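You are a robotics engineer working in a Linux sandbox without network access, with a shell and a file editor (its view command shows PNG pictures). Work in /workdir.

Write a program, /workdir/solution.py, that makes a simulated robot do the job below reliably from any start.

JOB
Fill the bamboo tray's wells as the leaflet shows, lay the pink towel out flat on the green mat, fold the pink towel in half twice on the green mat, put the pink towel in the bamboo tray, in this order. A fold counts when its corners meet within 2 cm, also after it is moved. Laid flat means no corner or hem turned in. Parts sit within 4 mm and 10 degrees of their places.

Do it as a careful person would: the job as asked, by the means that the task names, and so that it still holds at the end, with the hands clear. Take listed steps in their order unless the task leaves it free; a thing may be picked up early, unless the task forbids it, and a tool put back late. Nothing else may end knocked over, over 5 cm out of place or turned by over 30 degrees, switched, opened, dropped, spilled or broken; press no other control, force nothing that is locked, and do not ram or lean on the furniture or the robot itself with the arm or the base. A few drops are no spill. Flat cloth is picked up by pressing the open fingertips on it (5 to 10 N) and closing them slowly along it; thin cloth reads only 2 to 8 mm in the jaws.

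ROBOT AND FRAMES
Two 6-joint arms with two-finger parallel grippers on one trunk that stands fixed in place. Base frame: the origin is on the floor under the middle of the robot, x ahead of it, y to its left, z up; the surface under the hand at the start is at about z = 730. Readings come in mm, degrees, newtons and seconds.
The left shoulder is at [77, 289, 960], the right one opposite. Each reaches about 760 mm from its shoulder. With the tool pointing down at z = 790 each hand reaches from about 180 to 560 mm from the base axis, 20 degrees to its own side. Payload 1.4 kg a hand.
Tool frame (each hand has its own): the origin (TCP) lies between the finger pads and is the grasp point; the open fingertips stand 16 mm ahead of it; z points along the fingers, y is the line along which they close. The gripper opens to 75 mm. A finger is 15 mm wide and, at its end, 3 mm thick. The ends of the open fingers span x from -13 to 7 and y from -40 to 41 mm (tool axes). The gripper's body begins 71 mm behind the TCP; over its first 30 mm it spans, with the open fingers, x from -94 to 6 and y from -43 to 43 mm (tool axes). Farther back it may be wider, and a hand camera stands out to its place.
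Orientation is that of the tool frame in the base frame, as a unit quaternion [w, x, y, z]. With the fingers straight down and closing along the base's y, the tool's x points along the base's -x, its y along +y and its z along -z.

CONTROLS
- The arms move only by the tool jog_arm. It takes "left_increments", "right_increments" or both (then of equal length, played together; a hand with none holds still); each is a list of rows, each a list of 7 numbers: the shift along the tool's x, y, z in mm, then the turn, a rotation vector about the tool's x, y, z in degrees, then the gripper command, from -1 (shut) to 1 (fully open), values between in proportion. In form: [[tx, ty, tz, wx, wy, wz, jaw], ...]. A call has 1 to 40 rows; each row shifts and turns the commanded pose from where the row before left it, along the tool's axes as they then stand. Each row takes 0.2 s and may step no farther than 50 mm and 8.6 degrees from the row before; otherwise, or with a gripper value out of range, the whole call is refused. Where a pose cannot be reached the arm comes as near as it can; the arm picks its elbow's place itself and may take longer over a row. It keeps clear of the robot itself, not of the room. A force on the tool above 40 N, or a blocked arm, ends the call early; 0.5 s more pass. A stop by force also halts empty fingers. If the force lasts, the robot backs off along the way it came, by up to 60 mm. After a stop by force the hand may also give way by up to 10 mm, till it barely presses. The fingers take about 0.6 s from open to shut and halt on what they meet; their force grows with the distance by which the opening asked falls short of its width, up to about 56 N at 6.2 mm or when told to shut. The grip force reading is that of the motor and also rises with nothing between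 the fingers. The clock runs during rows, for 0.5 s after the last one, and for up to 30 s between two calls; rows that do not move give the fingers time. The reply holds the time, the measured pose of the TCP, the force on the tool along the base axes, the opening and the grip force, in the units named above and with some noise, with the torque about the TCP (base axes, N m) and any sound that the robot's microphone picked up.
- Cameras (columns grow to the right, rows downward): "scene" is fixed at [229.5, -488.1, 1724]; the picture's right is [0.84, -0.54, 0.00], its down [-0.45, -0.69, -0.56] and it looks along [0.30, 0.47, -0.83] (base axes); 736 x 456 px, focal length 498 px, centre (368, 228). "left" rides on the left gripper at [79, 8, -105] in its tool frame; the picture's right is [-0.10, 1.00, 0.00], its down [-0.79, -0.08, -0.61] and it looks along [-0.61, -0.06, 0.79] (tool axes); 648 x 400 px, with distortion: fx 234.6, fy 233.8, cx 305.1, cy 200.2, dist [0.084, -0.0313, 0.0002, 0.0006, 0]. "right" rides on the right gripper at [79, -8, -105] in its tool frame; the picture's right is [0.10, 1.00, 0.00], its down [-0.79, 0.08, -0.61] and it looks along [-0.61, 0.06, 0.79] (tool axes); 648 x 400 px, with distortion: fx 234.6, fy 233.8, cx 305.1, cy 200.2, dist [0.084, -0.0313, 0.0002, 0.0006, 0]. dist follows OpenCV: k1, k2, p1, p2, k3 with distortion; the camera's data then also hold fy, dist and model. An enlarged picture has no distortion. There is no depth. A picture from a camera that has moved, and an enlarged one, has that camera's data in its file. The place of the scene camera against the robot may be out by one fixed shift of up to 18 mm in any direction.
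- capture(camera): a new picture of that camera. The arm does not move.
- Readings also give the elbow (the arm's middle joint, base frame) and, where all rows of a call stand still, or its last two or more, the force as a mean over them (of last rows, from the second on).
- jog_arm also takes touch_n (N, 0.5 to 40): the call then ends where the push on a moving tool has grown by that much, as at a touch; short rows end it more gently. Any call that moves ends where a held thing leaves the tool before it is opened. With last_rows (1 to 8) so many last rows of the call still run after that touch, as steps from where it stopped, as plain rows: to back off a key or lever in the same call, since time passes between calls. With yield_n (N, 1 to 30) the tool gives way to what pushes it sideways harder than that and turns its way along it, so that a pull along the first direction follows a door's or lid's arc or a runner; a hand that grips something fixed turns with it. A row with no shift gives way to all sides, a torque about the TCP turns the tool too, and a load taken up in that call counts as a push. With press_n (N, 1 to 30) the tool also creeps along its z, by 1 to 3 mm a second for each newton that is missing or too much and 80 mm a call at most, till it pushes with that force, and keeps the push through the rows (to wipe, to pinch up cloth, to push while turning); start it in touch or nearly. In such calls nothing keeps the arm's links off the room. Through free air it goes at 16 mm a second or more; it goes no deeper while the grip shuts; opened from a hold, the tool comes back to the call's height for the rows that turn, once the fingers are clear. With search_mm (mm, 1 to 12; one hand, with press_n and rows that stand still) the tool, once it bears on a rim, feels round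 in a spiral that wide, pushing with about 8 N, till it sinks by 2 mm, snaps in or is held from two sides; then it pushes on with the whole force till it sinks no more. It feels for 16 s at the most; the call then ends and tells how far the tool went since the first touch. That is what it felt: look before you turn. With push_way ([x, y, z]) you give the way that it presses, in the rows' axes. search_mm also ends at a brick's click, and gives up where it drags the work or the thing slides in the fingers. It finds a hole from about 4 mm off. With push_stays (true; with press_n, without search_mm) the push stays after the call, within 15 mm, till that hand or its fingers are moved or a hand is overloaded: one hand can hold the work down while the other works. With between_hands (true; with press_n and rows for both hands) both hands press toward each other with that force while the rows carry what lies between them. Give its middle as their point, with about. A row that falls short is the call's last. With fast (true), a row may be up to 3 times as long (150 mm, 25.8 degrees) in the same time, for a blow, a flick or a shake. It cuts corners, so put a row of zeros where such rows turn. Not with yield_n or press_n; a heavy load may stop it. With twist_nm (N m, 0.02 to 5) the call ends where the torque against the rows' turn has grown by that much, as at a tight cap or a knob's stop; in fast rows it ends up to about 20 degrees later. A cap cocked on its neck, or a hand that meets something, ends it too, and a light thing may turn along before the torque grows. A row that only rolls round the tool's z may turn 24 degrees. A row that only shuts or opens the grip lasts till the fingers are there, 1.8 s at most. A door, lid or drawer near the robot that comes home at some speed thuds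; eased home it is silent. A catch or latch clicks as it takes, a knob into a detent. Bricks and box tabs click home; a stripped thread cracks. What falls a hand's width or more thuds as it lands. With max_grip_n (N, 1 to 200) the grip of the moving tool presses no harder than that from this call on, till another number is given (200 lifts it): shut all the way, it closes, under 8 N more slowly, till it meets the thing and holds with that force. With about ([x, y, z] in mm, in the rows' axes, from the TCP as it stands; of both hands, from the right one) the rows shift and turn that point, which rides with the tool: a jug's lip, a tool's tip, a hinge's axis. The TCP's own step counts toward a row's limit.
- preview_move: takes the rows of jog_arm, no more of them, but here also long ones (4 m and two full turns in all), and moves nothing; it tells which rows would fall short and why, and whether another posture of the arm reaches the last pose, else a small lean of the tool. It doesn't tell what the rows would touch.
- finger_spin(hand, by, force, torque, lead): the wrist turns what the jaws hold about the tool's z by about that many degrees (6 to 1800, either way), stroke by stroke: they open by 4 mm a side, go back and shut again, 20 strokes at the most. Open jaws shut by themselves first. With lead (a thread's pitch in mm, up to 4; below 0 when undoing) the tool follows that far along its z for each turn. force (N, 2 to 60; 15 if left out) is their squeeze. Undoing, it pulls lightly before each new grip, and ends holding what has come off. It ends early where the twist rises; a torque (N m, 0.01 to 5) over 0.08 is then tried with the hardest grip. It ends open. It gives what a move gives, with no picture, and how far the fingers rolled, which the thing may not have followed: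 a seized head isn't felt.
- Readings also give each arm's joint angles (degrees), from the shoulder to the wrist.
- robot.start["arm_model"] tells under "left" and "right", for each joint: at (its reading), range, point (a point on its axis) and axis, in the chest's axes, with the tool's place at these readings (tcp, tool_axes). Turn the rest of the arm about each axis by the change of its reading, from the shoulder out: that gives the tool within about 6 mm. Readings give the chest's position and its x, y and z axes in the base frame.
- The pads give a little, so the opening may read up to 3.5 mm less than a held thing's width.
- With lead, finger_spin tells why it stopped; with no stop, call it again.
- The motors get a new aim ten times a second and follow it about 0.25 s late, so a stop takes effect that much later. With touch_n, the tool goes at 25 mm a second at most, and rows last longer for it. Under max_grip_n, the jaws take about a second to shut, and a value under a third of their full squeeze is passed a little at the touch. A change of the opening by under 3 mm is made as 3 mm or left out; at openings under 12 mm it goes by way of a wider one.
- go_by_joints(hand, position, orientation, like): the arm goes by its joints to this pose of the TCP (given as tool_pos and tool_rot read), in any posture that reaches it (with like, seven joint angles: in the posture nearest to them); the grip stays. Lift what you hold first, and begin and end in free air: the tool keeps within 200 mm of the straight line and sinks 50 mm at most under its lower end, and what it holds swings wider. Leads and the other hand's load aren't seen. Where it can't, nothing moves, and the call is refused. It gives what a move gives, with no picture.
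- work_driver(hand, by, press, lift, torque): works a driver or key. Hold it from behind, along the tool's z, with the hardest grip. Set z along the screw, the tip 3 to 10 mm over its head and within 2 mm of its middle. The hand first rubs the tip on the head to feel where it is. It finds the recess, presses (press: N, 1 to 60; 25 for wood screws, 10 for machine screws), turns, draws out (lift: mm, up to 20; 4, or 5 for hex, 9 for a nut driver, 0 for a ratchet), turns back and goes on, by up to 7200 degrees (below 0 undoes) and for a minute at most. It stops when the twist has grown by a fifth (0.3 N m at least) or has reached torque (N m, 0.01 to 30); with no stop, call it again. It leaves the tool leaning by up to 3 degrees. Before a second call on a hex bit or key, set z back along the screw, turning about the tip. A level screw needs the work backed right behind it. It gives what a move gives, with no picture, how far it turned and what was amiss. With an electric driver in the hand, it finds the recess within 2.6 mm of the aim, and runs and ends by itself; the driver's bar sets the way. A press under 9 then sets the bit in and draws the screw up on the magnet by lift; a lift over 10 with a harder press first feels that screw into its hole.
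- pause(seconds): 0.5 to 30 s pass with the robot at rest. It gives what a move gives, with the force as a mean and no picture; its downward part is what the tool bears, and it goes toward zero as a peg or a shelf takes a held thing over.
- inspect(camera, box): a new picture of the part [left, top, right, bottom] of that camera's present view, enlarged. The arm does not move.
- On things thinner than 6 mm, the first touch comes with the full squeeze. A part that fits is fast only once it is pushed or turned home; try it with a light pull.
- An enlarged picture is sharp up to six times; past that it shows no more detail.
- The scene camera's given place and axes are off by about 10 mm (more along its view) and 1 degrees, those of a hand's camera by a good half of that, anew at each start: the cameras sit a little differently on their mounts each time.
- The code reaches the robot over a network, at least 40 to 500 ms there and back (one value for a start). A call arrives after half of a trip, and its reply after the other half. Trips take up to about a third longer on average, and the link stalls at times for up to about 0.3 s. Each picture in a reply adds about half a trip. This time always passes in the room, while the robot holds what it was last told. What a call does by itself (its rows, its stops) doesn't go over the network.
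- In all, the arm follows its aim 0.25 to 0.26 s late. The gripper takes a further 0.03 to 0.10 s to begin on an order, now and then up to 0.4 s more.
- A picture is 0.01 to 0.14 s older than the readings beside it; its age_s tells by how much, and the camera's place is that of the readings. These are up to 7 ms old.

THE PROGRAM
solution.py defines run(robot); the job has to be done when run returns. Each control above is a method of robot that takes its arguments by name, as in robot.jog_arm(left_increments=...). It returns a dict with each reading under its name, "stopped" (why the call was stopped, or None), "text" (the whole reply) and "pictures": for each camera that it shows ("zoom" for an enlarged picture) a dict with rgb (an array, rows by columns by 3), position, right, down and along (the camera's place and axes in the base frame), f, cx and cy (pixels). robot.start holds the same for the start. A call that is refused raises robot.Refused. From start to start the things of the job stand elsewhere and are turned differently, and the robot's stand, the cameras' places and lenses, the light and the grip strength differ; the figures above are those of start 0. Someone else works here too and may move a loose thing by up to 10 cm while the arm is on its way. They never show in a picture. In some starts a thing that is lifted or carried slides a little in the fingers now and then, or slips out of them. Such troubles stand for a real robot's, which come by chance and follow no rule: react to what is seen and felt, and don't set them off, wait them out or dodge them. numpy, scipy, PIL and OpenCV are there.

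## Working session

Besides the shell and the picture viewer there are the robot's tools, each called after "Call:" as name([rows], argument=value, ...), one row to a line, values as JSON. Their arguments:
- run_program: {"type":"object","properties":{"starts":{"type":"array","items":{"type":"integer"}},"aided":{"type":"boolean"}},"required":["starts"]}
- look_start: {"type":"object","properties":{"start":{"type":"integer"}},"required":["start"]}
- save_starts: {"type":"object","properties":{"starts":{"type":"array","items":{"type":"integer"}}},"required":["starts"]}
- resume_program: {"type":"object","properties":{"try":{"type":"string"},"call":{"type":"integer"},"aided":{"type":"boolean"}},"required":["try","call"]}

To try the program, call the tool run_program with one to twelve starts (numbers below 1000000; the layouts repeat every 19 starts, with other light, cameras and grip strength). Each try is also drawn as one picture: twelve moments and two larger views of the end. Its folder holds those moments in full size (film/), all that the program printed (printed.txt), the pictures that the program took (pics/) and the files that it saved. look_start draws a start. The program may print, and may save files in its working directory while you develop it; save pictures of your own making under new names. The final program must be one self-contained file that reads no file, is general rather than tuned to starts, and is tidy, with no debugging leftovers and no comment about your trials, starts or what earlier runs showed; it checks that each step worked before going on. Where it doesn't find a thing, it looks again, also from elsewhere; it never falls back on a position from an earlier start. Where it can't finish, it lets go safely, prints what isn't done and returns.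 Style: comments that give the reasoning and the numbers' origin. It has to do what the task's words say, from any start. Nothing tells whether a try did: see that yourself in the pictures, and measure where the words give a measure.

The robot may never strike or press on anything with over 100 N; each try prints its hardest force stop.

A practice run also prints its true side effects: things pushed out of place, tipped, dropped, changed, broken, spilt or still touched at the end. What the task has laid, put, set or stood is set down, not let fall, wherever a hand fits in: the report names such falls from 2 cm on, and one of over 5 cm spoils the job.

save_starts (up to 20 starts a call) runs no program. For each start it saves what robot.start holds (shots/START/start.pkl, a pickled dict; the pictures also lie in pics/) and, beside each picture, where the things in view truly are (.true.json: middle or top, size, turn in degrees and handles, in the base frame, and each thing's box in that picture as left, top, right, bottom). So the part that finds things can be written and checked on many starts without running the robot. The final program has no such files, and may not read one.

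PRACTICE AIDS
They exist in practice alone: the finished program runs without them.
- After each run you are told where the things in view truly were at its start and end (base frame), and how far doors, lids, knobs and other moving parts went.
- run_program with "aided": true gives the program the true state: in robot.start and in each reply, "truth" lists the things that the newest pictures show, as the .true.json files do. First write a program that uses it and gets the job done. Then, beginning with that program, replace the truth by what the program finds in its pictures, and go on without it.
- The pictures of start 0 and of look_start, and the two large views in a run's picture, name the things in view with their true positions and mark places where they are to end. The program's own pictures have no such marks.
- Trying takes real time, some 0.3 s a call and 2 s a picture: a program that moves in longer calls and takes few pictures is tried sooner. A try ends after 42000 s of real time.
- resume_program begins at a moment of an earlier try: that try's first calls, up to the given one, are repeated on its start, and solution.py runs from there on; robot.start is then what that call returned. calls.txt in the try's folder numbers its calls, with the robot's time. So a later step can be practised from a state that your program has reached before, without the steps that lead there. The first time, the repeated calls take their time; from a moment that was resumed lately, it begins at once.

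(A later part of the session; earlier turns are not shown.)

```bash
cd /workdir && cat p3_move.py
```

```text
# ---------------------------------------------------------------------------------------------
# Moving. All poses here are true ones; the calibration turns them into the robot's own.
# ---------------------------------------------------------------------------------------------

# How far friction leaves each joint behind its command, measured on moves through free air.
LAG = vec(0.08, 0.28, 0.2, 0.42, 0.35, 0.42)
ROW_SECONDS, ROWS_A_CALL = 0.2, 40
FULL_OPENING = 75.0
PARTS_TOP = 816.0  # no part stands higher, in the tray or in its well
# The hand's bulk in tool axes, from the job's text: fingertips, the corners of the gripper's
# body with its rails, the camera, and the wrist's motors.
HAND_POINTS = np.array(
    [(x, y, 16) for x in (-13, 7) for y in (-12, 12)]
    + [(x, y, z) for x in (-94, 6) for y in (-55, 55) for z in (-71, -101)]
    + [(x, y, z) for x in (62, 102) for y in (-28, 28) for z in (-85, -128)]
    + [(-44 + x, y, -180) for x, y in ((-70, 0), (70, 0), (0, -70), (0, 70))], float)


def eased(count):
    """`count` fractions up to 1 that speed up over the first two rows and slow down over the last
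    three, so that the soft joints do not overshoot and what hangs in the hand does not swing."""
    k = np.arange(count)
    speed = np.minimum(1, np.minimum((k + 1) / 2.5, (count - k) / 3.5))
    return np.cumsum(speed) / speed.sum()


class Rig:
    """The robot, with what is known about it and the table."""

    def __init__(self, robot):
        self.robot = robot
        self.calibration = Calibration(robot.start)
        self.leaflet = None
        self.standing = [(0, 0, *TRAY_HALF)]  # where parts stand in the tray: u, v and half sizes
        self.joints, self.width, self.jaw, self.aim = {}, {}, {}, {}
        self._read(robot.start)
        for hand in HANDS:
            self.aim[hand] = self.joints[hand]
            self.jaw[hand] = min(self.width[hand] + 0.5, FULL_OPENING)

    def _read(self, reply):
        self.reply = reply
        for hand in HANDS:
            if hand + "_tool_pos" in reply:
                self.joints[hand] = inverse(hand, vec(*reply[hand + "_tool_pos"]),
                                            from_quaternion(reply[hand + "_tool_rot"]))
                self.width[hand] = reply[hand + "_width"]

    def pose(self, hand):
        return forward(hand, self.joints[hand] + self.calibration.offsets(hand))

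    def joints_for(self, hand, place, axes):
        return inverse(hand, place, axes) - self.calibration.offsets(hand)

    def room(self, hand, place, axes):
        """How freely the hand can take this pose: the least of its joints' room (degrees) and of
        half its distance (mm) from the things around. Below zero it can't."""
        q = self.joints_for(hand, place, axes)
        if joint_room(q) < 0:
            return joint_room(q)
        points = place + HAND_POINTS @ axes.T
        # The robot keeps its hands off the beam by its own readings, and 11 mm farther than here.
        read_place, read_axes = forward(hand, q)
        both = np.vstack([points, read_place + HAND_POINTS @ read_axes.T - 11 * X])
        gaps = [np.maximum(both[:, 0] - BEAM_FRONT - 15, both[:, 2] - BEAM_TOP - 10).min(),
                points[4:, 2].min() - MAT_Z - 8]
        # It does not keep the camera off the shoulder and the upper arm, 55 mm in radius.
        upper_arm = UPPER_ARM * (turn(Z * q[0]) @ turn(Y * q[1]))[:, 2]
        from_shoulder = points - ARM_BASE[hand]
        part = np.clip(from_shoulder @ upper_arm / UPPER_ARM**2, 0, 1)
        gaps.append(length(from_shoulder - part[:, None] * upper_arm).min() - 80)
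        if self.leaflet is not None:
            # It leans back by about 25 degrees and is 265 mm high; 15 mm are kept from it.
            u, v, z = from_base(self.leaflet, points).T
            gaps.append(np.max([0.4 * (z - MAT_Z) - u, abs(v) - LEAFLET_HALF,
                                z - MAT_Z - 265], 0).min() - 15)
        u, v, z = from_base(self.calibration.tray, points[4:]).T
        for at_u, at_v, half_u, half_v, top in [(0, 0, *TRAY_HALF, RACK_Z)] + [
                (*box, PARTS_TOP) for box in self.standing]:
            gaps.append(np.max([abs(u - at_u) - half_u, abs(v - at_v) - half_v, z - top], 0).min() - 6)
        return min(joint_room(q), min(gaps) / 2)

    def _rows(self, hand, joint_rows, openings):
        """jog_arm rows that lead the joints through these angles. Each joint is commanded ahead
        by its lag, to the side that it moves to. Also gives how far each joint last went one way."""
        before = self.joints[hand]
        lead, run = self.aim[hand] - before, np.zeros(6)
        place, axes = forward(hand, before + lead)
        rows = []
        for q, opening in zip(joint_rows, openings):
            step = q - before
            run = np.where(step * run < 0, 0, run) + step
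            lead = lead + (LAG * np.sign(step) - lead) * (1 - np.exp(-abs(step) / 0.2))
            new_place, new_axes = forward(hand, q + lead)
            rows.append([*((new_place - place) @ axes), *turn_vector(axes.T @ new_axes),
                         2 * opening / FULL_OPENING - 1])
            before, place, axes = q, new_place, new_axes
        self.aim[hand], self.jaw[hand] = before + lead, openings[-1]
        return [[round(float(number), 4) for number in row] for row in rows], run

    def play(self, joint_rows, openings=None, rest=0, **options):
        """Runs rows of joint angles for one hand or both, then `rest` still rows. `openings`
        gives a hand's opening in mm, as one number or one for each row. True if nothing stopped it."""
        rows, runs = {}, {}
        for hand, qs in joint_rows.items():
            opening = np.broadcast_to((openings or {}).get(hand, self.jaw[hand]), len(qs))
            rows[hand], runs[hand] = self._rows(hand, [*qs] + [qs[-1]] * rest,
                                                [*opening] + [opening[-1]] * rest)
        for first in range(0, len(qs) + rest, ROWS_A_CALL):
            self._read(self.robot.jog_arm(**{hand + "_increments": some[first:first + ROWS_A_CALL]
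                                             for hand, some in rows.items()}, **options))
            if self.reply["stopped"]:
                break
        # The command itself is not reported. After a stop or a press it is where the hand is;
        # otherwise a joint that has been moving shows by how much the reckoning has drifted.
        for hand, run in runs.items():
            lead, due = self.aim[hand] - self.joints[hand], LAG * np.sign(run)
            lead = np.where(abs(run) > 1, due + np.clip((lead - due) / 2, -LAG, LAG),
                            np.clip(lead, -1.5 * LAG, 1.5 * LAG))
            self.aim[hand] = self.joints[hand] + lead * (not self.reply["stopped"]
                                                         and "press_n" not in options)
        return not self.reply["stopped"]

    def move(self, paths, speed=150.0, openings=None, rest=0, **options):
        """Leads one hand or both in straight lines through lists of poses, equally many for each.
        `speed` is in mm a second; turning by a degree takes as long as going 5 mm."""
        keys = {hand: [self.pose(hand), *poses] for hand, poses in paths.items()}
        legs = np.max([[max(length(b[0] - a[0]), 5 * length(turn_vector(a[1].T @ b[1])), 1e-3)
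                        for a, b in zip(poses, poses[1:])] for poses in keys.values()], 0)
        steady = legs.sum() / (speed * ROW_SECONDS)
        count = math.ceil(steady + min(2.2, 2 * steady))
        phases = np.interp(eased(count) * legs.sum(), np.r_[0, np.cumsum(legs)],
                           range(len(legs) + 1))
        joint_rows = {hand: [] for hand in keys}
        for hand, poses in keys.items():
            for phase in phases:
                leg = min(int(phase), len(legs) - 1)
                (a, a_axes), (b, b_axes), part = poses[leg], poses[leg + 1], phase - leg
                q = self.joints_for(hand, a + part * (b - a),
                                    a_axes @ turn(part * turn_vector(a_axes.T @ b_axes)))
                if joint_room(q) < min(-3, joint_room(self.joints[hand]) - 1):
                    note("out of reach", hand, a + part * (b - a), q)  # DEV
                    raise Trouble(f"the way is out of the {hand} arm's reach")
                joint_rows[hand].append(q)
        return self.play(joint_rows, openings, rest, **options)

    def _arc(self, hand, goal, count, bulge):
        """Joint angles from here to the goal's, which always stays within reach. The way is lifted
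        where it would dip below the lower of its ends, and bulges (outward, upward) in its middle."""
        start, rows = self.joints[hand], []
        floor = min(forward(hand, start)[0][2], forward(hand, goal)[0][2], 900)
        for part in eased(count):
            q = start + part * (goal - start)
            place, axes = forward(hand, q)
            place = at_height(place, max(place[2], floor))
            rows.append(inverse(hand, place + math.sin(math.pi * part)
                                * (bulge[0] * toward(q[0]) + bulge[1] * Z), axes))
        return rows

    def travel(self, goals, openings=None, rest=1):
        """Takes empty hands to poses, each by the first way that has room, or else the roomiest."""
        ways = {}
        for hand, pose in goals.items():
            goal, options = self.joints_for(hand, *pose), []
            enough = min(0, self.room(hand, *self.pose(hand)), self.room(hand, *pose)) - 1
            for bulge in ((0, 0), (0, 60), (60, 40), (-60, 60), (120, 60), (60, 140), (-60, 140)):
                options.append((min(self.room(hand, *forward(hand, q + self.calibration.offsets(hand)))
                                    for q in self._arc(hand, goal, 20, bulge)), bulge))
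                if options[-1][0] >= enough:
                    break
            if len(options) > 1: note("bulge", hand, options)  # DEV
            ways[hand] = goal, max(options)[1]
        for count in range(3, 120):
            joint_rows, longest = {}, 0
            for hand, (goal, bulge) in ways.items():
                joint_rows[hand] = self._arc(hand, goal, count, bulge)
                poses = [forward(hand, q) for q in [self.joints[hand], *joint_rows[hand]]]
                longest = max([longest] + [max(length(b[0] - a[0]) / 44,
                                               length(turn_vector(a[1].T @ b[1])) / 6.8)
                                           for a, b in zip(poses, poses[1:])])
            if longest <= 1:  # rows stay short of jog_arm's limits, with the lead added
                break
        if not self.play(joint_rows, openings, rest):
            raise Trouble("an arm was stopped on its way: " + self.reply["stopped"])

    def settle(self, goals, within=1.0, tries=4):
        """Corrects until the readings put the fingertips within so many mm of their goals."""
        for _ in range(tries):
            off = {hand: [pose] for hand, pose in goals.items()
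                   if length(self.pose(hand)[0] - pose[0]) > within}
            if not off:
                return
            self.move(off, speed=60)

    def shift(self, offsets, speed=100.0, **options):
        """Moves hands by offsets, without turning them."""
        return self.move({hand: [(self.pose(hand)[0] + offset, self.pose(hand)[1])]
                          for hand, offset in offsets.items()}, speed, **options)

    def grip(self, openings, **options):
        """Only opens or shuts: each hand goes through its openings (mm), one a row."""
        openings = {hand: np.atleast_1d(some) for hand, some in openings.items()}
        return self.play({hand: [self.joints[hand]] * len(some) for hand, some in openings.items()},
                         openings, **options)

    def snap(self, hand, box=None):
        """A picture from a hand's camera; with `box`, that part of it enlarged."""
        if box is None:
            data = self.robot.capture(camera=hand)["pictures"][hand]
        else:
            data = self.robot.inspect(camera=hand, box=[int(b) for b in box])["pictures"]["zoom"]
        return self.calibration.take(data, hand)

    def look(self, hand):
        """A whole picture with the hand itself blacked out, placed by the edges it shows."""
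        picture = self.snap(hand)
        picture.rgb[picture.hand_mask(self.width[hand])] = 0
        self.calibration.loosen_tray()
        picture.fitted = self.calibration.observe(picture)
        keep("look", picture)  # DEV
        return picture

    def close_up(self, picture, points, margin):
        """An enlarged picture of the points, from where the whole `picture` was just taken."""
        pixels = picture.project(np.asarray(points))
        low = np.clip(pixels.min(0) - margin, 0, picture.size - 40)
        high = np.clip(pixels.max(0) + margin, low + 40, picture.size)
        close = self.snap(picture.hand, [*low, *high])
        keep("close", close)  # DEV
        return close


# ---------------------------------------------------------------------------------------------
# The first look round
# ---------------------------------------------------------------------------------------------

SIDE = {"left": 1, "right": -1}
TIPS_BOX = (195, 110, 415, 246)  # holds both open fingertips wherever the camera sits on its mount
# Views for the left hand, mirrored for the right: place, heading, pitch and roll. They are high
# above the table, on its near half, and differ in every joint so that the offsets show.
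SURVEY_VIEWS = (((260, 210, 1000), 0, 8, 0), ((330, 330, 990), -50, 10, 12),
                ((300, 170, 960), 35, 5, -12), ((370, 260, 930), -10, 12, 0))
SPARE_VIEWS = (((300, 480, 1000), -20, 12, 0), ((380, 180, 1020), 60, 15, 0))


def mirrored(hand, place, heading, pitch, roll):
    s = SIDE[hand]
    return vec(*place) * (1, s, 1), attitude(s * heading, pitch, s * roll)


def rest_pose(hand):
    """Above the near edge of the table on the hand's own side, out of the other's way."""
    return mirrored(hand, (250, 400, 980), 10, 5, 0)


def fit_best(calibration, part, spread, guesses, pictures, outline):
    """Fits the pictures from each guess of the mat's or the tray's pose. Gives, best first, how
    many points of that outline fitted and the calibration that goes with it."""
    before, fits = (calibration.state, calibration.cov), []
    for guess in guesses:
        calibration.state, calibration.cov = before[0].copy(), before[1].copy()
        calibration.forget(part, spread, guess)
        fitted = calibration.observe(*pictures)
        fits.append((fitted[outline], calibration.state, calibration.cov))
    calibration.state, calibration.cov = before
    note("fits", guesses, [int(fit[0]) for fit in fits])  # DEV
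    return sorted(fits, key=lambda fit: -fit[0])


def adopt(calibration, fit, pictures):
    calibration.state, calibration.cov = fit[1:]
    for picture in pictures:
        calibration.observe(picture)


def fit_mat(rig, pictures):
    """Finds the mat and fits it to the pictures. Uncalibrated views disagree by centimetres, so
    besides the best placement the best one square to the robot is tried, for either hand's views."""
    guesses = [find_mat(pictures, range(-20, 21, 2)), find_mat(pictures, [0])]
    guesses += [find_mat([p for p in pictures if p.hand == hand], [0]) for hand in HANDS]
    guesses = [guess for k, guess in enumerate(guesses)
               if all(length((guess - other) * (1, 1, 6)) > 30 for other in guesses[:k])]
    best = fit_best(rig.calibration, Calibration.MAT, (25, 25, 3), guesses, pictures, 0)[0]
    found = best[0] > 35 * len(pictures)  # a true fit has 60 points a picture or more
    if found:
        adopt(rig.calibration, best, pictures)
    return found


def fit_tray(rig, pictures):
    """Finds the tray anew and fits it to the pictures. The end with the wells is the one at which
    clearly more of their rims fit."""
    pose = find_tray(pictures)
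    if pose is None:
        return False
    best, other = fit_best(rig.calibration, Calibration.TRAY, (15, 15, 4),
                           [pose, pose - 180 * Z], pictures, 2)
    found = best[0] > 30 + 1.5 * other[0]
    if found:
        adopt(rig.calibration, best, pictures)
    return found


def refit_tray(rig, pictures):
    """Fits a tray that has been shifted. Its wells may be filled by now, so the end that has them
    is taken to point about as it did."""
    pose = find_tray(pictures)
    if pose is not None:
        pose[2] = rig.calibration.tray[2] + wrap(pose[2] - rig.calibration.tray[2], 180)
        best, = fit_best(rig.calibration, Calibration.TRAY, (15, 15, 4), [pose], pictures, 1)
        if best[0] > 30 * len(pictures):
            adopt(rig.calibration, best, pictures)


def survey(rig):
    """Calibrates both hands and finds the mat, the tray and the leaflet. Gives the pictures."""
    calibration = rig.calibration
    pictures, tip_views, uncalibrated = [], {hand: [] for hand in HANDS}, set(HANDS)
    for number, view in enumerate(SURVEY_VIEWS + SPARE_VIEWS, 1):
        rig.travel({hand: mirrored(hand, *view) for hand in HANDS},
                   {hand: FULL_OPENING for hand in HANDS}, rest=2)
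        for hand in HANDS:
            pictures.append(rig.snap(hand))
            if hand in uncalibrated:
                tip_views[hand].append(rig.snap(hand, TIPS_BOX))
        if number < len(SURVEY_VIEWS):
            continue
        for hand in sorted(uncalibrated):
            tips = find_fingertips(tip_views[hand])
            if tips is not None and calibration.fit_fingertips(tip_views[hand][-1], tips):
                uncalibrated.remove(hand)
        for picture in pictures:
            calibration.pose(picture)
            if picture.hand not in uncalibrated:
                picture.rgb[picture.hand_mask(FULL_OPENING)] = 0
        if not uncalibrated and fit_mat(rig, pictures) and fit_tray(rig, pictures):
            rig.leaflet = find_leaflet(pictures)
            for picture in pictures: keep("survey", picture)  # DEV
            return pictures
    raise Trouble("the fingertips, the mat or the tray could not be made out")


def other(hand):
    return HANDS[hand == "left"]


def near_other(hand, point):
    """Whether a hand over this point would come too near the other one at its rest."""
    return length((point - rest_pose(other(hand))[0])[:2]) < 230


def look_over(rig, points, earlier=(), hands=HANDS):
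    """Takes an empty hand to where its camera sees the most of the points, as steeply as it can
    and from another side than the earlier pictures did, and gives the picture."""
    middle, options = points.mean(0), []
    for hand in hands:
        radial = bearing(middle - ARM_BASE[hand])
        mount, mount_axes = rig.calibration.camera_in_tool(hand)
        for swing, back, height in itertools.product((0, -35, 35, -70, 70), (30, 110, 190, 270),
                                                     (380, 310)):
            eye = at_height(middle, MAT_Z + height) - back * toward(radial + swing)
            # The picture is clear of the fingers from the tool's axis to 38 degrees ahead of it.
            axes = attitude(radial + swing, math.degrees(math.atan2(back, height)) - 19)
            pose = eye - axes @ mount, axes
            if rig.room(hand, *pose) < 3 or near_other(hand, pose[0]):
                continue
            local = (points - eye) @ axes @ mount_axes
            across, down = local[:, 0] / local[:, 2], local[:, 1] / local[:, 2]
            seen = ((abs(across) < 1.1) & (down > -0.76) & ~behind_beam(points, eye)
                    & (down < np.where(abs(across) < 0.15, 0.3, -0.15)))
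            fresh = min([length(eye - picture.place) for picture in earlier] + [220]) / 220
            options.append((seen.mean() + 0.6 * fresh - back / 1000 - abs(swing) / 700
                            - length(pose[0] - rig.pose(hand)[0]) / 4000, hand, pose))
    if not options:
        raise Trouble("no camera can be brought over the place to be looked at")
    _, hand, pose = max(options, key=lambda option: option[0])
    rig.travel({hand: pose, other(hand): rest_pose(other(hand))}, {hand: FULL_OPENING}, rest=2)
    return rig.look(hand)
```

```bash
cd /workdir && cat p4_parts.py
```

```text
# ---------------------------------------------------------------------------------------------
# Seeing the parts. They are known by their bodies' colours, since glare can bleach their tops.
# ---------------------------------------------------------------------------------------------

def is_milky(rgb):
    red, blue, light = chroma(rgb)
    return ramp(red, -0.12, -0.05) * ramp(abs(blue + 0.08), 0.26, 0.16) * ramp(
        red, 0.28, 0.2) * ramp(light, 45, 70)


def is_red(rgb):
    red, blue, _ = chroma(rgb)
    return ramp(red, 0.6, 0.85) * ramp(blue, -0.55, -0.35)


def is_blue(rgb):
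    red, blue, light = chroma(rgb)
    return ramp(red, 0.0, -0.1) * ramp(blue, 0.12, 0.22) * ramp(light, 30, 50)


def is_yellow(rgb):
    red, blue, _ = chroma(rgb)
    return ramp(red, 0.58, 0.45) * ramp(blue, -0.8, -1.05)


def is_mauve(rgb):
    """Purple to pink, as the bamboo's glow makes the block's sides."""
    red, blue, light = chroma(rgb)
    return ramp(red, -0.02, 0.05) * ramp(blue, 0.0, 0.08) * ramp(light, 25, 40)


def is_purple(rgb):
    red, blue, _ = chroma(rgb)
    return is_mauve(rgb) * ramp(blue, 0.1, 0.17) * ramp(blue - 0.45 * red, 0.0, 0.07)


# In the leaflet's order, which is also that of the wells. `levels` are (height above the foot,
# radius) of slices that have the part's colour, and `width` is that of its top. It is gripped at
# the height `hold` with the force `grip`: a bottle by its cap, the fingertips ending 4 mm or more
# above its shoulder, and the block low and firmly, so that a push on its foot cannot tilt it.
Part = collections.namedtuple("Part", "name colour levels width hold grip square")
PARTS = (Part("base coat", is_milky, ((74, 5), (58, 5), (43, 7)), 16, 62, 25, False),
         Part("colour coat", is_red, ((23, 11),), 16, 62, 25, False),
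         Part("gloss coat", is_blue, ((25, 11),), 16, 62, 25, False),
         Part("nail oil", is_yellow, ((16, 11),), 16, 62, 25, False),
         Part("sanding block", is_mauve, ((68, 10), (10, 11)), 25, 54, 33, True))
PART_HEIGHT, SHOULDER_HEIGHT, BLOCK_HALF = 74.0, 39.3, 12.2


def ground_at(tray, point):
    """The height of what a part would stand on here: the mat, the tray's floor or a well's."""
    u, v, _ = from_base(tray, point)
    if abs(u) > TRAY_HALF[0] or abs(v) > TRAY_HALF[1]:
        return MAT_Z
    return WELL_FLOOR_Z if v > RACK_FROM_V else TRAY_FLOOR_Z


def spot_part(calibration, pictures, part, around, radius):
    """Roughly where the part's foot is, within `radius` of a place, and how well that fits, up to
    1: its colour in all of its slices, and not in a ring around the first of them."""
    plan = Plan(around[:2] - radius - 30, around[:2] + radius + 30, 2)
    offsets = np.hypot(*np.mgrid[-12:13, -12:13]) * plan.cell

    def mean_in(shape, layer):
        return cv2.filter2D(np.float32(layer), -1, np.float32(shape / shape.sum()))

    total, views = 0, 0
    for picture in pictures:
        slices = [(plan.view(picture, TRAY_FLOOR_Z + height), offsets <= size)
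                  for height, size in part.levels]
        seen = np.min([mean_in(disc, view.max(-1) > 0) for view, disc in slices], 0)
        seen *= length(plan.xy - picture.place[:2]) < 1.3 * (picture.place[2] - MAT_Z)
        score = np.min([mean_in(disc, part.colour(view)) for view, disc in slices], 0)
        if part.colour is is_milky:
            # Glaring wood is milky too, but has no spot that outshines three quarters of what is
            # 12 mm around it. The nail oil's white cap has one, over a yellow body.
            shine = mean_in(offsets <= 4, np.log(slices[0][0][..., 2] + 6))
            beside = [np.roll(shine, np.int32(6.5 * toward(a)[:2]), (0, 1)) for a in range(0, 360, 45)]
            score *= ramp(shine - np.sort(beside, 0)[5], 0.05, 0.6)
            score -= 3 * mean_in(offsets <= 13, is_yellow(plan.view(picture, TRAY_FLOOR_Z + 16)))
        else:
            if part.square:  # unlike the towel it is clearly purple on top
                score *= ramp(mean_in(slices[0][1], is_purple(slices[0][0])), 0, 0.4)
            score -= mean_in(abs(offsets - 20) < 2, part.colour(slices[0][0]))
        total, views = total + seen * score, views + seen
    u, v, _ = from_base(calibration.mat, plan.points(0)).transpose(2, 0, 1)
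    score = (total / (views + 0.2) * in_box(u, v, MAT_HALF[0] - 20, MAT_HALF[1] - 20)
             * (length(plan.xy - around[:2]) <= radius))
    cell = np.unravel_index(score.argmax(), score.shape)
    foot = at_height(plan.xy[cell], 0)
    return at_height(foot, ground_at(calibration.tray, foot)), score[cell]


def fit_top(picture, part, guess, reach, yaws=(0,)):
    """The middle and turn of a part's top in an enlarged picture, within `reach` of a guess at the
    right height, and its outline's contrast: 0.5 or more for a true top. The outline goes where
    the colour steps across each of its eight pieces and not along them; the root of each step is
    taken so that no single strong edge can win."""
    best = (guess, yaws[0], 0.0)
    for step, span in ((0.8, reach), (0.15, 0.9)):
        plan = Plan(best[0][:2] - span - 24, best[0][:2] + span + 24, step / 2)
        view = plan.view(picture, guess[2])
        view[~picture.holds(picture.project(plan.points(guess[2])))] = np.nan
        view = cv2.GaussianBlur(view, (0, 0), max(0.25 / plan.cell, 1.2))
        view = np.log(view + 25)  # steps count alike in light and in shadow
        shifts = np.arange(-span, span + 0.01, step)
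        middles = best[0][:2] + np.stack(np.meshgrid(shifts, shifts), -1).reshape(-1, 1, 2)

        def steps(rim, way):
            cells = [((middles + (rim + side * step * way)[:, :2] - plan.low) / plan.cell)
                     .astype(np.float32) for side in (0.75, -0.75)]
            outer, inner = (cv2.remap(view, c[..., 1], c[..., 0], cv2.INTER_LINEAR) for c in cells)
            return np.nan_to_num(outer - inner).reshape(-1, 8, 5, 3)

        best = (*best[:2], -1.0)
        radii = np.arange(*(11.7, 12.6) if part.square else (5.6, 8.3), max(step / 2, 0.2))
        for yaw, radius in itertools.product(yaws, radii):
            if part.square:
                out = np.repeat([toward(yaw + 90 * k) for k in range(4)], 10, 0)
                rim = radius * out + np.cross(Z, out) * np.tile(np.linspace(-10, 10, 10), 4)[:, None]
            else:
                out = np.array([toward(angle) for angle in range(0, 360, 9)])
                rim = radius * out
            across, along = length(steps(rim, out).mean(2)), length(steps(rim, np.cross(Z, out)))
            score = np.sqrt(np.maximum(across - along.mean(2), 0)).mean(1)
            if score.max() > best[2]:
                best = (at_height(middles[score.argmax(), 0], guess[2]), yaw, score.max())
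        if step > 0.5:
            contrast = best[2]
            yaws = best[1] + np.arange(-3, 3.1, 0.5) if part.square else yaws
    return best[0], best[1], contrast


def part_edges(part):
    """Points and tangents, five to a piece, of the level edges that a hand's camera sees on a part
    in its jaws; the foot is the origin and x points to the camera. The first set tells best where
    the part is along the pads, the second how far it has slid."""
    if part.square:  # the near edge of its foot; the far edge of its top
        return [straight((x, -8, z), (x, 8, z), -X, 0.79)
                for x, z in ((BLOCK_HALF, 0), (-BLOCK_HALF, PART_HEIGHT))]
    # The rim of the glass foot and the cap's lower end; with them, the white ring on its top.
    low = np.vstack([np.roll(circle(z * Z, radius, count), seen // 2, 0)[:seen]
                     for z, radius, count, seen in ((0.2, 13.8, 76, 30), (39.3, 8, 38, 15))])
    return low, np.vstack([low, circle(PART_HEIGHT * Z, 6.9, 30)])


def edge_contrast(picture, part, points, tangents):
    """For each piece of five points, the root of how much more the colour changes across it than
    along it, in 1.2 mm. For the block only purple counts, as the rack's edges run beside its own."""
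    per_mm = picture.focal[0] / 160  # a held part is about 160 mm from the camera
    view = cv2.GaussianBlur(picture.rgb, (0, 0), 0.3 * per_mm)
    view = np.dstack([ramp(chroma(view)[1], -0.1, 0.4)] * 3) if part.square else np.log(view + 25)
    pixels = picture.project(points)
    way = unit(picture.project(points + tangents) - pixels)
    right, down = (cv2.remap(cv2.Sobel(view, -1, *order) * per_mm * 1.2 / 8,
                             *np.float32(pixels).transpose(2, 0, 1), cv2.INTER_LINEAR)
                   for order in ((1, 0), (0, 1)))
    across, along = ((right * a + down * b).reshape(len(points), -1, 5, 3)
                     for a, b in ((way[..., 1:], -way[..., :1]), (way[..., :1], way[..., 1:])))
    return np.sqrt(np.maximum(length(across.mean(2)) - length(along).mean(2), 0))


def well_of(calibration, number):
    return to_base(calibration.tray, (WELL_U[number], WELL_V, WELL_FLOOR_Z))


def shows_tray(picture):
    return picture.fitted[1:].sum() >= 25


def view_tray(rig, earlier=()):
    """A picture of the tray from above. If the tray isn't where it was, it is found anew."""
    calibration = rig.calibration
    for _ in range(3):
        corners = to_base(calibration.tray, [(u, v, PARTS_TOP) for u in (-110, 0, 110)
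                                             for v in (-150, 0, 165)])
        pictures = [look_over(rig, corners, earlier)]
        if shows_tray(pictures[0]):
            return pictures[0]
        pictures.append(look_over(rig, corners, [*earlier, *pictures]))
        refit_tray(rig, pictures)
    raise Trouble("the tray cannot be made out")


def find_parts(rig, seated, views):
    """The feet of all five parts; those in `seated` are in their wells. At least so many views
    are taken, and more until every other part has been seen."""
    calibration, pictures = rig.calibration, []
    for _ in range(4):
        pictures.append(view_tray(rig, pictures))
        spots = [(well_of(calibration, number), 1) if number in seated
                 else spot_part(calibration, pictures, part, at_height(calibration.tray, 0), 260)
                 for number, part in enumerate(PARTS)]
        spots = dev_spots(rig, spots)  # DEV
        if len(pictures) >= views and min(s for _, s in spots) > (0.3 if len(pictures) == 1 else 0.2):
            feet = [foot for foot, _ in spots]
            rig.standing = [(*from_base(calibration.tray, foot)[:2], 18, 18) for foot in feet]
            return feet
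    raise Trouble("not all of the parts can be seen standing")


# ---------------------------------------------------------------------------------------------
# Filling the wells
# ---------------------------------------------------------------------------------------------

PADS = vec(-3, 0, 0)  # the middle of the pads, which goes on a part's axis
CARRY_GAP = 34  # under a carried part: more than it can slide before it leaves the fingers
# Outer corners of a finger (x, thickness, z in tool axes), which widens like a wedge from its end.
FINGER_POINTS = np.array([(x, thick, z) for z, back, thick in ((16, -13, 3), (8, -20, 5.5), (0, -28, 8), (-20, -46, 14))
                          for x in (back, back / 2, 0, 7)], float)


def part_pose(part, foot, axes):
    return foot + part.hold * Z - axes @ PADS, axes


def finger_gap(pose, opening, cylinders):
    """The least distance between the fingers and upright cylinders (foot, radius, height)."""
    finger = FINGER_POINTS + Y * opening / 2
    points = pose[0] + np.vstack([finger, finger * (1, -1, 1)]) @ pose[1].T
    return min(np.maximum(length((points - foot)[:, :2]) - radius, points[:, 2] - foot[2] - height).min()
               for foot, radius, height in cylinders)


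def plan_grasp(rig, number, feet, yaw):
    """The hand, its axes at the part, and its turn on the way to the well. The part stays upright,
    so one pitch has to reach both places; and it is turned no more than it must be."""
    part, foot, well = PARTS[number], feet[number], well_of(rig.calibration, number)
    others = [(feet[k], radius, height) for k in range(len(PARTS)) if k != number
              for radius, height in ((17 if PARTS[k].square else 9, PART_HEIGHT), (15, SHOULDER_HEIGHT))]
    square_up = wrap(rig.calibration.tray[2] - yaw, 90) if part.square else 0
    options = []
    for hand in HANDS:
        radial = bearing(well - ARM_BASE[hand])
        for heading, pitch, spin in itertools.product(
                yaw + np.arange(0, 360, 90 if part.square else 15), range(-20, 41, 5),
                (0, 90, -90) if part.square else (0, 40, -40)):
            cost = (abs(pitch - 5) + abs(wrap(heading - radial)) / 6 + 2 * abs(spin)
                    + length(well - ARM_BASE[hand]) / 10)
            options.append((cost, hand, heading, pitch, spin + square_up))
    for _, hand, heading, pitch, spin in sorted(options):
        axes = attitude(heading, pitch)
        ends = [(foot, axes, part.width + 26), (well, turn(Z * spin) @ axes, part.width + 9)]
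        if all(rig.room(hand, *part_pose(part, point + up * Z, held)) > 2
               and finger_gap(part_pose(part, point, held), opening, others) > 1.5
               for point, held, opening in ends for up in (0, 119 - part.hold)):
            return hand, axes, spin
    raise Trouble(f"no hand can take the {part.name} to its well")


def way_to_well(tray, start, number, others):
    """Places for a carried part's foot up to the front of its well. It goes round the others
    just above the tray's floor, and over them only if it must."""
    gate = to_base(tray, (WELL_U[number], WELL_V - 48, 0))
    others = np.array(others) * (1, 1, 0)
    nodes = np.vstack([start * (1, 1, 0), gate] + [circle(foot, 48, 8)[:, 0] for foot in others])
    legs = nodes[None] - nodes[:, None]
    costs = length(legs) + 1e-3
    for foot in others:
        along = np.clip(((foot - nodes[:, None]) * legs).sum(-1) / costs**2, 0, 1)
        costs[length(nodes[:, None] + along[..., None] * legs - foot) < 41] = np.inf
    _, before = csgraph.dijkstra(costs, indices=1, return_predecessors=True)
    if before[0] < 0:
        return [at_height(point, PARTS_TOP + CARRY_GAP) for point in (start, to_base(tray, (WELL_U[number], WELL_V, 0)))]
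    node, way = 0, [nodes[0]]
    while node != 1:
        way += [*np.linspace(nodes[node], nodes[before[node]], 2 + int(costs[node, before[node]] / 15))[1:]]
        node = before[node]
    u, v, _ = from_base(tray, way).T
    from_walls = np.min([TRAY_HALF[0] - abs(u), v + TRAY_HALF[1], RACK_FROM_V - v], 0)
    return [at_height(point, RACK_Z + CARRY_GAP - (RACK_Z - TRAY_FLOOR_Z) * ramp(gap, 26, 46))
            for point, gap in zip(way, from_walls)]


def sight_part(rig, hand, part, foot):
    """Looks at a part close before the open hand, and gives its foot and its turn; None if it or
    the tray has been moved away, or if it doesn't stand upright."""
    picture = rig.look(hand)
    rough, score = spot_part(rig.calibration, [picture], part, foot, 30)
    note("sight", part.name, rough - foot, score, picture.fitted)  # DEV
    rough, score = dev_spots(rig, [(rough, score)], PARTS.index(part))[0]  # DEV
    if score < 0.15 or not shows_tray(picture):
        return None
    top = rough + PART_HEIGHT * Z
    close = rig.close_up(picture, circle(top, 36, 8)[:, 0], 0)
    top, yaw, contrast = fit_top(close, part, top, 12, rig.calibration.tray[2]
                                 + np.arange(-45, 45, 5 if part.square else 90))
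    note("top", top - rough, yaw, contrast)  # DEV
    return (top - PART_HEIGHT * Z, yaw) if contrast > 0.42 else None


def press_down(rig, hand, force, openings, **options):
    """Lets the hand creep straight down till it presses with that force, a row for each opening."""
    down = [round(float(k), 3) for k in -rig.pose(hand)[1][2]]
    return rig.grip({hand: openings}, press_n=force, push_way=down, **options)


HELD_BOX = (205, 70, 405, 275)  # holds all of a gripped part


class Held:
    """A part that a hand has just gripped where it stood; the pads have centred and squared it."""

    def __init__(self, rig, hand, part, foot):
        self.rig, self.hand, self.part = rig, hand, part
        place, axes = rig.pose(hand)
        self.foot_in_tool = (foot - place) @ axes * (1, 0, 1)
        self.heading = bearing(axes[:, 1]) - 90
        self.pitch = math.degrees(math.atan2(-axes[2, 0], -axes[2, 2]))
        # A bottle's faint edges tell its place about as well as the look before the grip did.
        self.edges = part_edges(part)
        self.follow(self.snap(), self.edges[0], X, (-7, 7), 1 if part.square else 0.5)

    def snap(self):
        picture = self.rig.snap(self.hand, HELD_BOX)
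        keep("held", picture)  # DEV
        return picture

    def follow(self, picture, edges, way, limits, trust=1.0, least=0.0):
        """Finds how far the part's edges lie off along a way (in the axes of part_edges) and takes
        that into account, unless it is less than `least`."""
        place, axes = picture.tool
        near = unit(at_height(axes[:, 0], 0))
        upright = np.stack([near, np.cross(Z, near), Z], 1)
        offsets = np.arange(*limits, 0.25)
        shifts = (offsets[:, None, None] * way + np.array([-Y, 0 * Y, Y])).reshape(-1, 1, 3)
        points = place + axes @ self.foot_in_tool + (shifts + edges[:, 0]) @ upright.T
        score = edge_contrast(picture, self.part, points, edges[:, 1] @ upright.T).mean(1)
        score = score.reshape(-1, 3).max(1)
        offset = offsets[np.argmax(score - 0.004 * abs(offsets))]
        note("follow", way, offset, score.max())  # DEV
        if score.max() > 0.3 and abs(offset) >= least:
            self.foot_in_tool = self.foot_in_tool + trust * offset * (upright @ way) @ axes

    def check(self):
        """Follows what has happened to the lifted part: it may slide, and the soft block may also
        tilt, which moves its foot along the pads. False if the part has slipped out."""
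        if self.is_there():
            picture = self.snap()
            self.follow(picture, self.edges[1], -Z, (-6, 31), least=4.5)
            if self.part.square:
                self.follow(picture, self.edges[0], X, (-12, 12))
        return self.is_there()

    def foot(self):
        place, axes = self.rig.pose(self.hand)
        return place + axes @ self.foot_in_tool

    def pose(self, foot, heading):
        axes = attitude(heading, self.pitch)
        return foot - axes @ self.foot_in_tool, axes

    def is_there(self):
        give = 11 if self.part.square else 3.5  # foam reads thinner the harder it is held
        return -give < self.rig.width[self.hand] - self.part.width < 3


def take_part(rig, number, feet):
    """Grips a part by its top. Gives it as Held, with the heading that it needs at its well; None
    if it was not where it had been seen."""
    part, calibration = PARTS[number], rig.calibration
    yaw = calibration.tray[2]
    for _ in range(3):
        planned, planned_yaw = feet[number], yaw
        hand, axes, spin = plan_grasp(rig, number, feet, yaw)
        note("plan", part.name, hand, bearing(-axes[:, 0]), math.degrees(math.asin(-axes[2, 0])), spin)  # DEV
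        rig.travel({hand: part_pose(part, planned + (114 - part.hold) * Z, axes), other(hand): rest_pose(other(hand))},
                   {hand: part.width + 26}, rest=2)
        seen = sight_part(rig, hand, part, planned)
        if seen is None:
            return None
        feet[number], yaw = seen[0], seen[1] if part.square else yaw
        if length(feet[number] - planned) < 10 and abs(yaw - planned_yaw) < 8:
            break
    else:
        return None
    axes, in_tray = turn(Z * (yaw - planned_yaw)) @ axes, from_base(calibration.tray, feet[number])
    if not rig.move({hand: [part_pose(part, feet[number] + up * Z, axes) for up in (96 - part.hold, 0)]}, 70, rest=1):
        return None
    # A finger that met the cap first would tip the bottle, so the hand is centred once more.
    picture = rig.look(hand)
    feet[number] = to_base(calibration.tray, in_tray)
    note("centre", picture.fitted, (rig.pose(hand)[0] - part_pose(part, feet[number], axes)[0]) @ axes)  # DEV
    rig.settle({hand: part_pose(part, feet[number], axes)}, within=1.5, tries=2)
    rig.grip({hand: [part.width + 8, 0]}, rest=1, max_grip_n=part.grip)
    held = Held(rig, hand, part, feet[number])
    dev_held(rig, held, "gripped", look=True)  # DEV
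    return (held, held.heading + spin) if held.is_there() else None


def lower_part(rig, held, number, heading, along):
    """Brings the foot down to the mouth of its well, `along` mm off in the pads' direction. Coming
    down in steps takes out what friction has left, on the side where it will stay."""
    def above(height):
        return held.pose(at_height(well_of(rig.calibration, number), RACK_Z + height)
                         + along * toward(heading), heading)

    for height in (10, 7, 4.5, 3, 2):
        rig.move({held.hand: [above(height)]}, 30, rest=1)
        if height == 7:
            rig.look(held.hand)
        if height < 5 and length((rig.pose(held.hand)[0] - above(0)[0])[:2]) < 0.9:
            break
    rig.move({held.hand: [above(-3)]}, 30, rest=1)


def sink_part(rig, held, number, heading):
    """Lowers the held part into its well, aiming by pictures of the rack. True once it is in.
    A bottle has 1.5 mm all round and its rounded foot finds the way from 1 mm more; the pads centre
    it between them but not along them, so if it lands on the rim it is tried a step farther along.
    The block has only 1 mm and a sharp edge, but is held firmly enough to feel its way in."""
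    hand, square = held.hand, held.part.square

    def depth():
        return RACK_Z - held.foot()[2]

    for along in (0, 0, -2.3, 2.3) if square else (0, -2.3, 2.3, -4.6, 4.6, 0):
        above = at_height(well_of(rig.calibration, number), RACK_Z + CARRY_GAP)
        rig.move({hand: [held.pose(above, heading)]}, 80, rest=2)
        if not shows_tray(rig.look(hand)) or not held.check():
            return False
        dev_held(rig, held, "hover", number, look=True)  # DEV
        heading += wrap(rig.calibration.tray[2] - heading, 90) * square
        lower_part(rig, held, number, heading, along)
        before = -math.inf
        while before + 3 < depth() < RACK_Z - WELL_FLOOR_Z - 2:
            before = depth()
            press_down(rig, hand, 3, [0] * 10)
            dev_held(rig, held, f"pressed {along}", number)  # DEV
        if square and depth() < 8:
            press_down(rig, hand, 3, [0] * 6, search_mm=5)
            rig.calibration.loosen_tray(6)
            dev_held(rig, held, f"pressed search", number)  # DEV
        if depth() >= 12:
            return held.is_there()
        rig.calibration.loosen_tray(2)
        rig.shift({hand: (depth() + 8) * Z}, 40)
    return False


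def leave_part(rig, hand, part):
    """Opens by 4 mm a side, which keeps the fingers off the next well's part, and rises clear."""
    rig.grip({hand: max(rig.width[hand], part.width + 8)}, rest=1)
    place, axes = rig.pose(hand)
    above = at_height(place, max(place[2], PARTS_TOP + 42))
    rig.move({hand: [(above, axes)]}, 100)
    rig.grip({hand: 55}, rest=1)


def seat_part(rig, number, feet):
    """One try at taking a part to its well; it ends with the hands empty and above the parts.
    True if the part is then seen standing in its well."""
    taken = take_part(rig, number, feet)
    sunk = False
    if taken is not None:
        held, heading = taken
        start, hand = feet[number], held.hand
        way = way_to_well(rig.calibration.tray, start, number, feet[:number] + feet[number + 1:])
        stages = list(zip(way, np.linspace(held.heading, heading, len(way))))
        rig.move({hand: [held.pose(*stages[0])]}, 50, rest=1)
        if held.check():
            rig.move({hand: [held.pose(*stage) for stage in stages]}, 110)
        sunk = held.is_there() and sink_part(rig, held, number, heading)
        if not sunk and held.is_there():  # back to where it stood, to be gripped afresh
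            rig.move({hand: [held.pose(*stage) for stage in stages[::-1]]}, 80, rest=1)
            if held.check():
                rig.move({hand: [held.pose(start + 3 * Z, held.heading)]}, 40)
                press_down(rig, hand, 3, [0] * 8)
    for low in [hand for hand in HANDS if rig.pose(hand)[0][2] < PARTS_TOP + 35]:
        leave_part(rig, low, PARTS[number])
    if not sunk:
        return False
    rig.calibration.empty_wells.discard(number)
    picture = rig.look(hand)
    top = well_of(rig.calibration, number) + PART_HEIGHT * Z
    seen, _, contrast = fit_top(rig.close_up(picture, circle(top, 25, 8)[:, 0], 0), PARTS[number],
                                top, 7, [rig.calibration.tray[2]])
    note("seated?", seen - top, contrast)  # DEV
    return contrast > 0.4 and length(seen - top) < 5


def fill_wells(rig):
    seated = set()
    for number, part in enumerate(PARTS):
        for attempt in range(5):
            # In a single view glare may pass for the white base coat, and parts may hide others.
            if seat_part(rig, number, find_parts(rig, seated, 1 if number and not attempt else 2)):
                seated.add(number)
                break
            rig.calibration.empty_wells.add(number)
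        else:
            raise Trouble(f"the {part.name} does not go into its well")
```

```bash
cd /workdir && python qs.py 095; cat qs.py; cat t45.py | head -40; cat lg last
```

```text
5_19 k0 T S S |F -1,-11 2,-5 w8.6 |U -1,-10 3,-3 -11,1 m15 |B -3,-10 1,-5 -16,-3 m17 w11.0 |T 11,-5 13,-1 -1,1 m14
5_20 k0 T S |F -3,11 0,-8 w6.8 |U 0,-7 0,-2 -10,6 m16 |B 0,-7 0,-2 -14,4 m17 w11.8 |T -14,0 2,3 -8,10 m16
5_21 k5 T S |F 0,-9 4,-6 w4.0 |U 0,-9 -186,-27 -33,0 m188 T T T T T T T T
5_22 k5
5_23 k5 T S |F 4,-11 10,-2 w6.4 |U 4,-10 -1,-7 -7,-4 m13 |B 3,-11 -4,-10 -11,-7 m15 w11.7 |T 11,-6 7,-6 3,-1 m13
5_26 k0 T S |F -8,17 6,-7 w5.9 |U 6,-8 -9,14 -1,1 m27 |B 5,-8 -15,9 -2,0 m26 w10.8 |T 7,-3 2,8 -11,18 m28
5_27 k0 T S |F 3,-7 7,-6 w8.1 |U 2,-7 -11,6 1,2 m18 |B 2,-8 -15,2 1,1 m21 w12.9 |T -15,1 2,8 -11,11 m18
5_30 k5 T S S |F 3,-11 8,-7 S S S S S T S S
5_31 k0 T S |F -2,-8 5,-6 w7.9 |U -2,-8 -13,3 3,2 m16 |B -4,-7 -17,-1 0,0 m17 w11.2 |T 9,-2 13,2 0,5 m13
5_32 k5 T T S |F -8,13 4,-6 w6.2 |U 4,-6 -3,-5 -10,6 m18 |B 3,-8 -5,-6 -17,2 m22 w10.6 |T 12,-9 6,-7 -4,-5 m16
5_33 k0 T S |F -2,-11 4,-8 w7.2 |U -1,-10 2,-4 -13,0 m15 |B -3,-10 0,-6 -17,-3 m17 w13.2 |T 1,-6 1,-7 -16,-4 m17
5_36 k0 T S S |F 0,-16 2,-12 w6.8 |U 0,-14 -6,-11 -14,1 m21 |B 0,-15 -6,-12 -21,-5 m23 w11.0 |T -5,-17 -1,-7 -11,0 m18
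"""qs.py run...: one line per fold attempt"""
import re,glob,sys
for f in sorted(sum((glob.glob(f'runs/{r}_*/log.txt') for r in sys.argv[1:]),[])):
    L=open(f).read().split('\n'); out=f.split('/')[1][2:].replace('start','')
    for l in L:
        t=l.split(' ',2)[-1]
        q=lambda:' '.join(f'{a},{b}' for a,b,c in re.findall(r'\((-?\d+), (-?\d+), (-?\d+)\)',t)[1:])+' m'+t.split('max ')[1]
        if t.startswith('VAR'): out+=' '+t[4:].replace('skew ','k')
        elif t.startswith('PAIR'): pass
        elif t.startswith('TOW '): out+=' T'
        elif t.startswith('SPAN laid'): out+=' S'
        elif t.startswith('LEAN'): out+=' |F'
        elif t.startswith('F1'): out+=' '+','.join(t.split()[1:])
        elif t.startswith('W '): out+=' w'+t.split()[1]
        elif t.startswith('Q unrolled'): out+=' |U '+q()
        elif t.startswith('Q before'): out+=' |B '+q()
        elif t.startswith('Q free'): out+=' |T '+q()
        elif t.startswith('TROUBLE'): out+=' !'
    print(out)
import re,glob,sys,numpy as np
np.set_printoptions(suppress=True,precision=0,linewidth=220)
for f in sorted(sum((glob.glob(f'runs/{r}_*/log.txt') for r in sys.argv[1:]),[])):
    L=open(f).read().split('\n')
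    for i,l in enumerate(L):
        if ' Q unrolled' in l:
            g=lambda key:next((re.sub(r'\s+',' ',x.split(key)[1]) for x in L[i::-1] if key in x),'')
            print(f.split('/')[1][2:].replace('start',''),'P',g('left pressed').replace('array',''),'|S',g('left shut'),'|W',g(' W ')[:22],'|U',g('Q unrolled')[11:])
#!/bin/bash
# lg run [pattern] : log without noise
f=$(ls -d /workdir/runs/*$1 | tail -1); grep -v -e ' observe ' -e ' fits ' $f/log.txt | grep -E "${2:-.}" | cut -c1-${3:-200}
#!/bin/bash
# last n regex [width]: logs of the last n runs
for f in $(ls -d /workdir/runs/* | tail -$1); do echo "== $(basename $f)"; grep -v -e ' observe ' -e ' fits ' $f/log.txt | grep -E "$2" | cut -c1-${3:-200}; done
```

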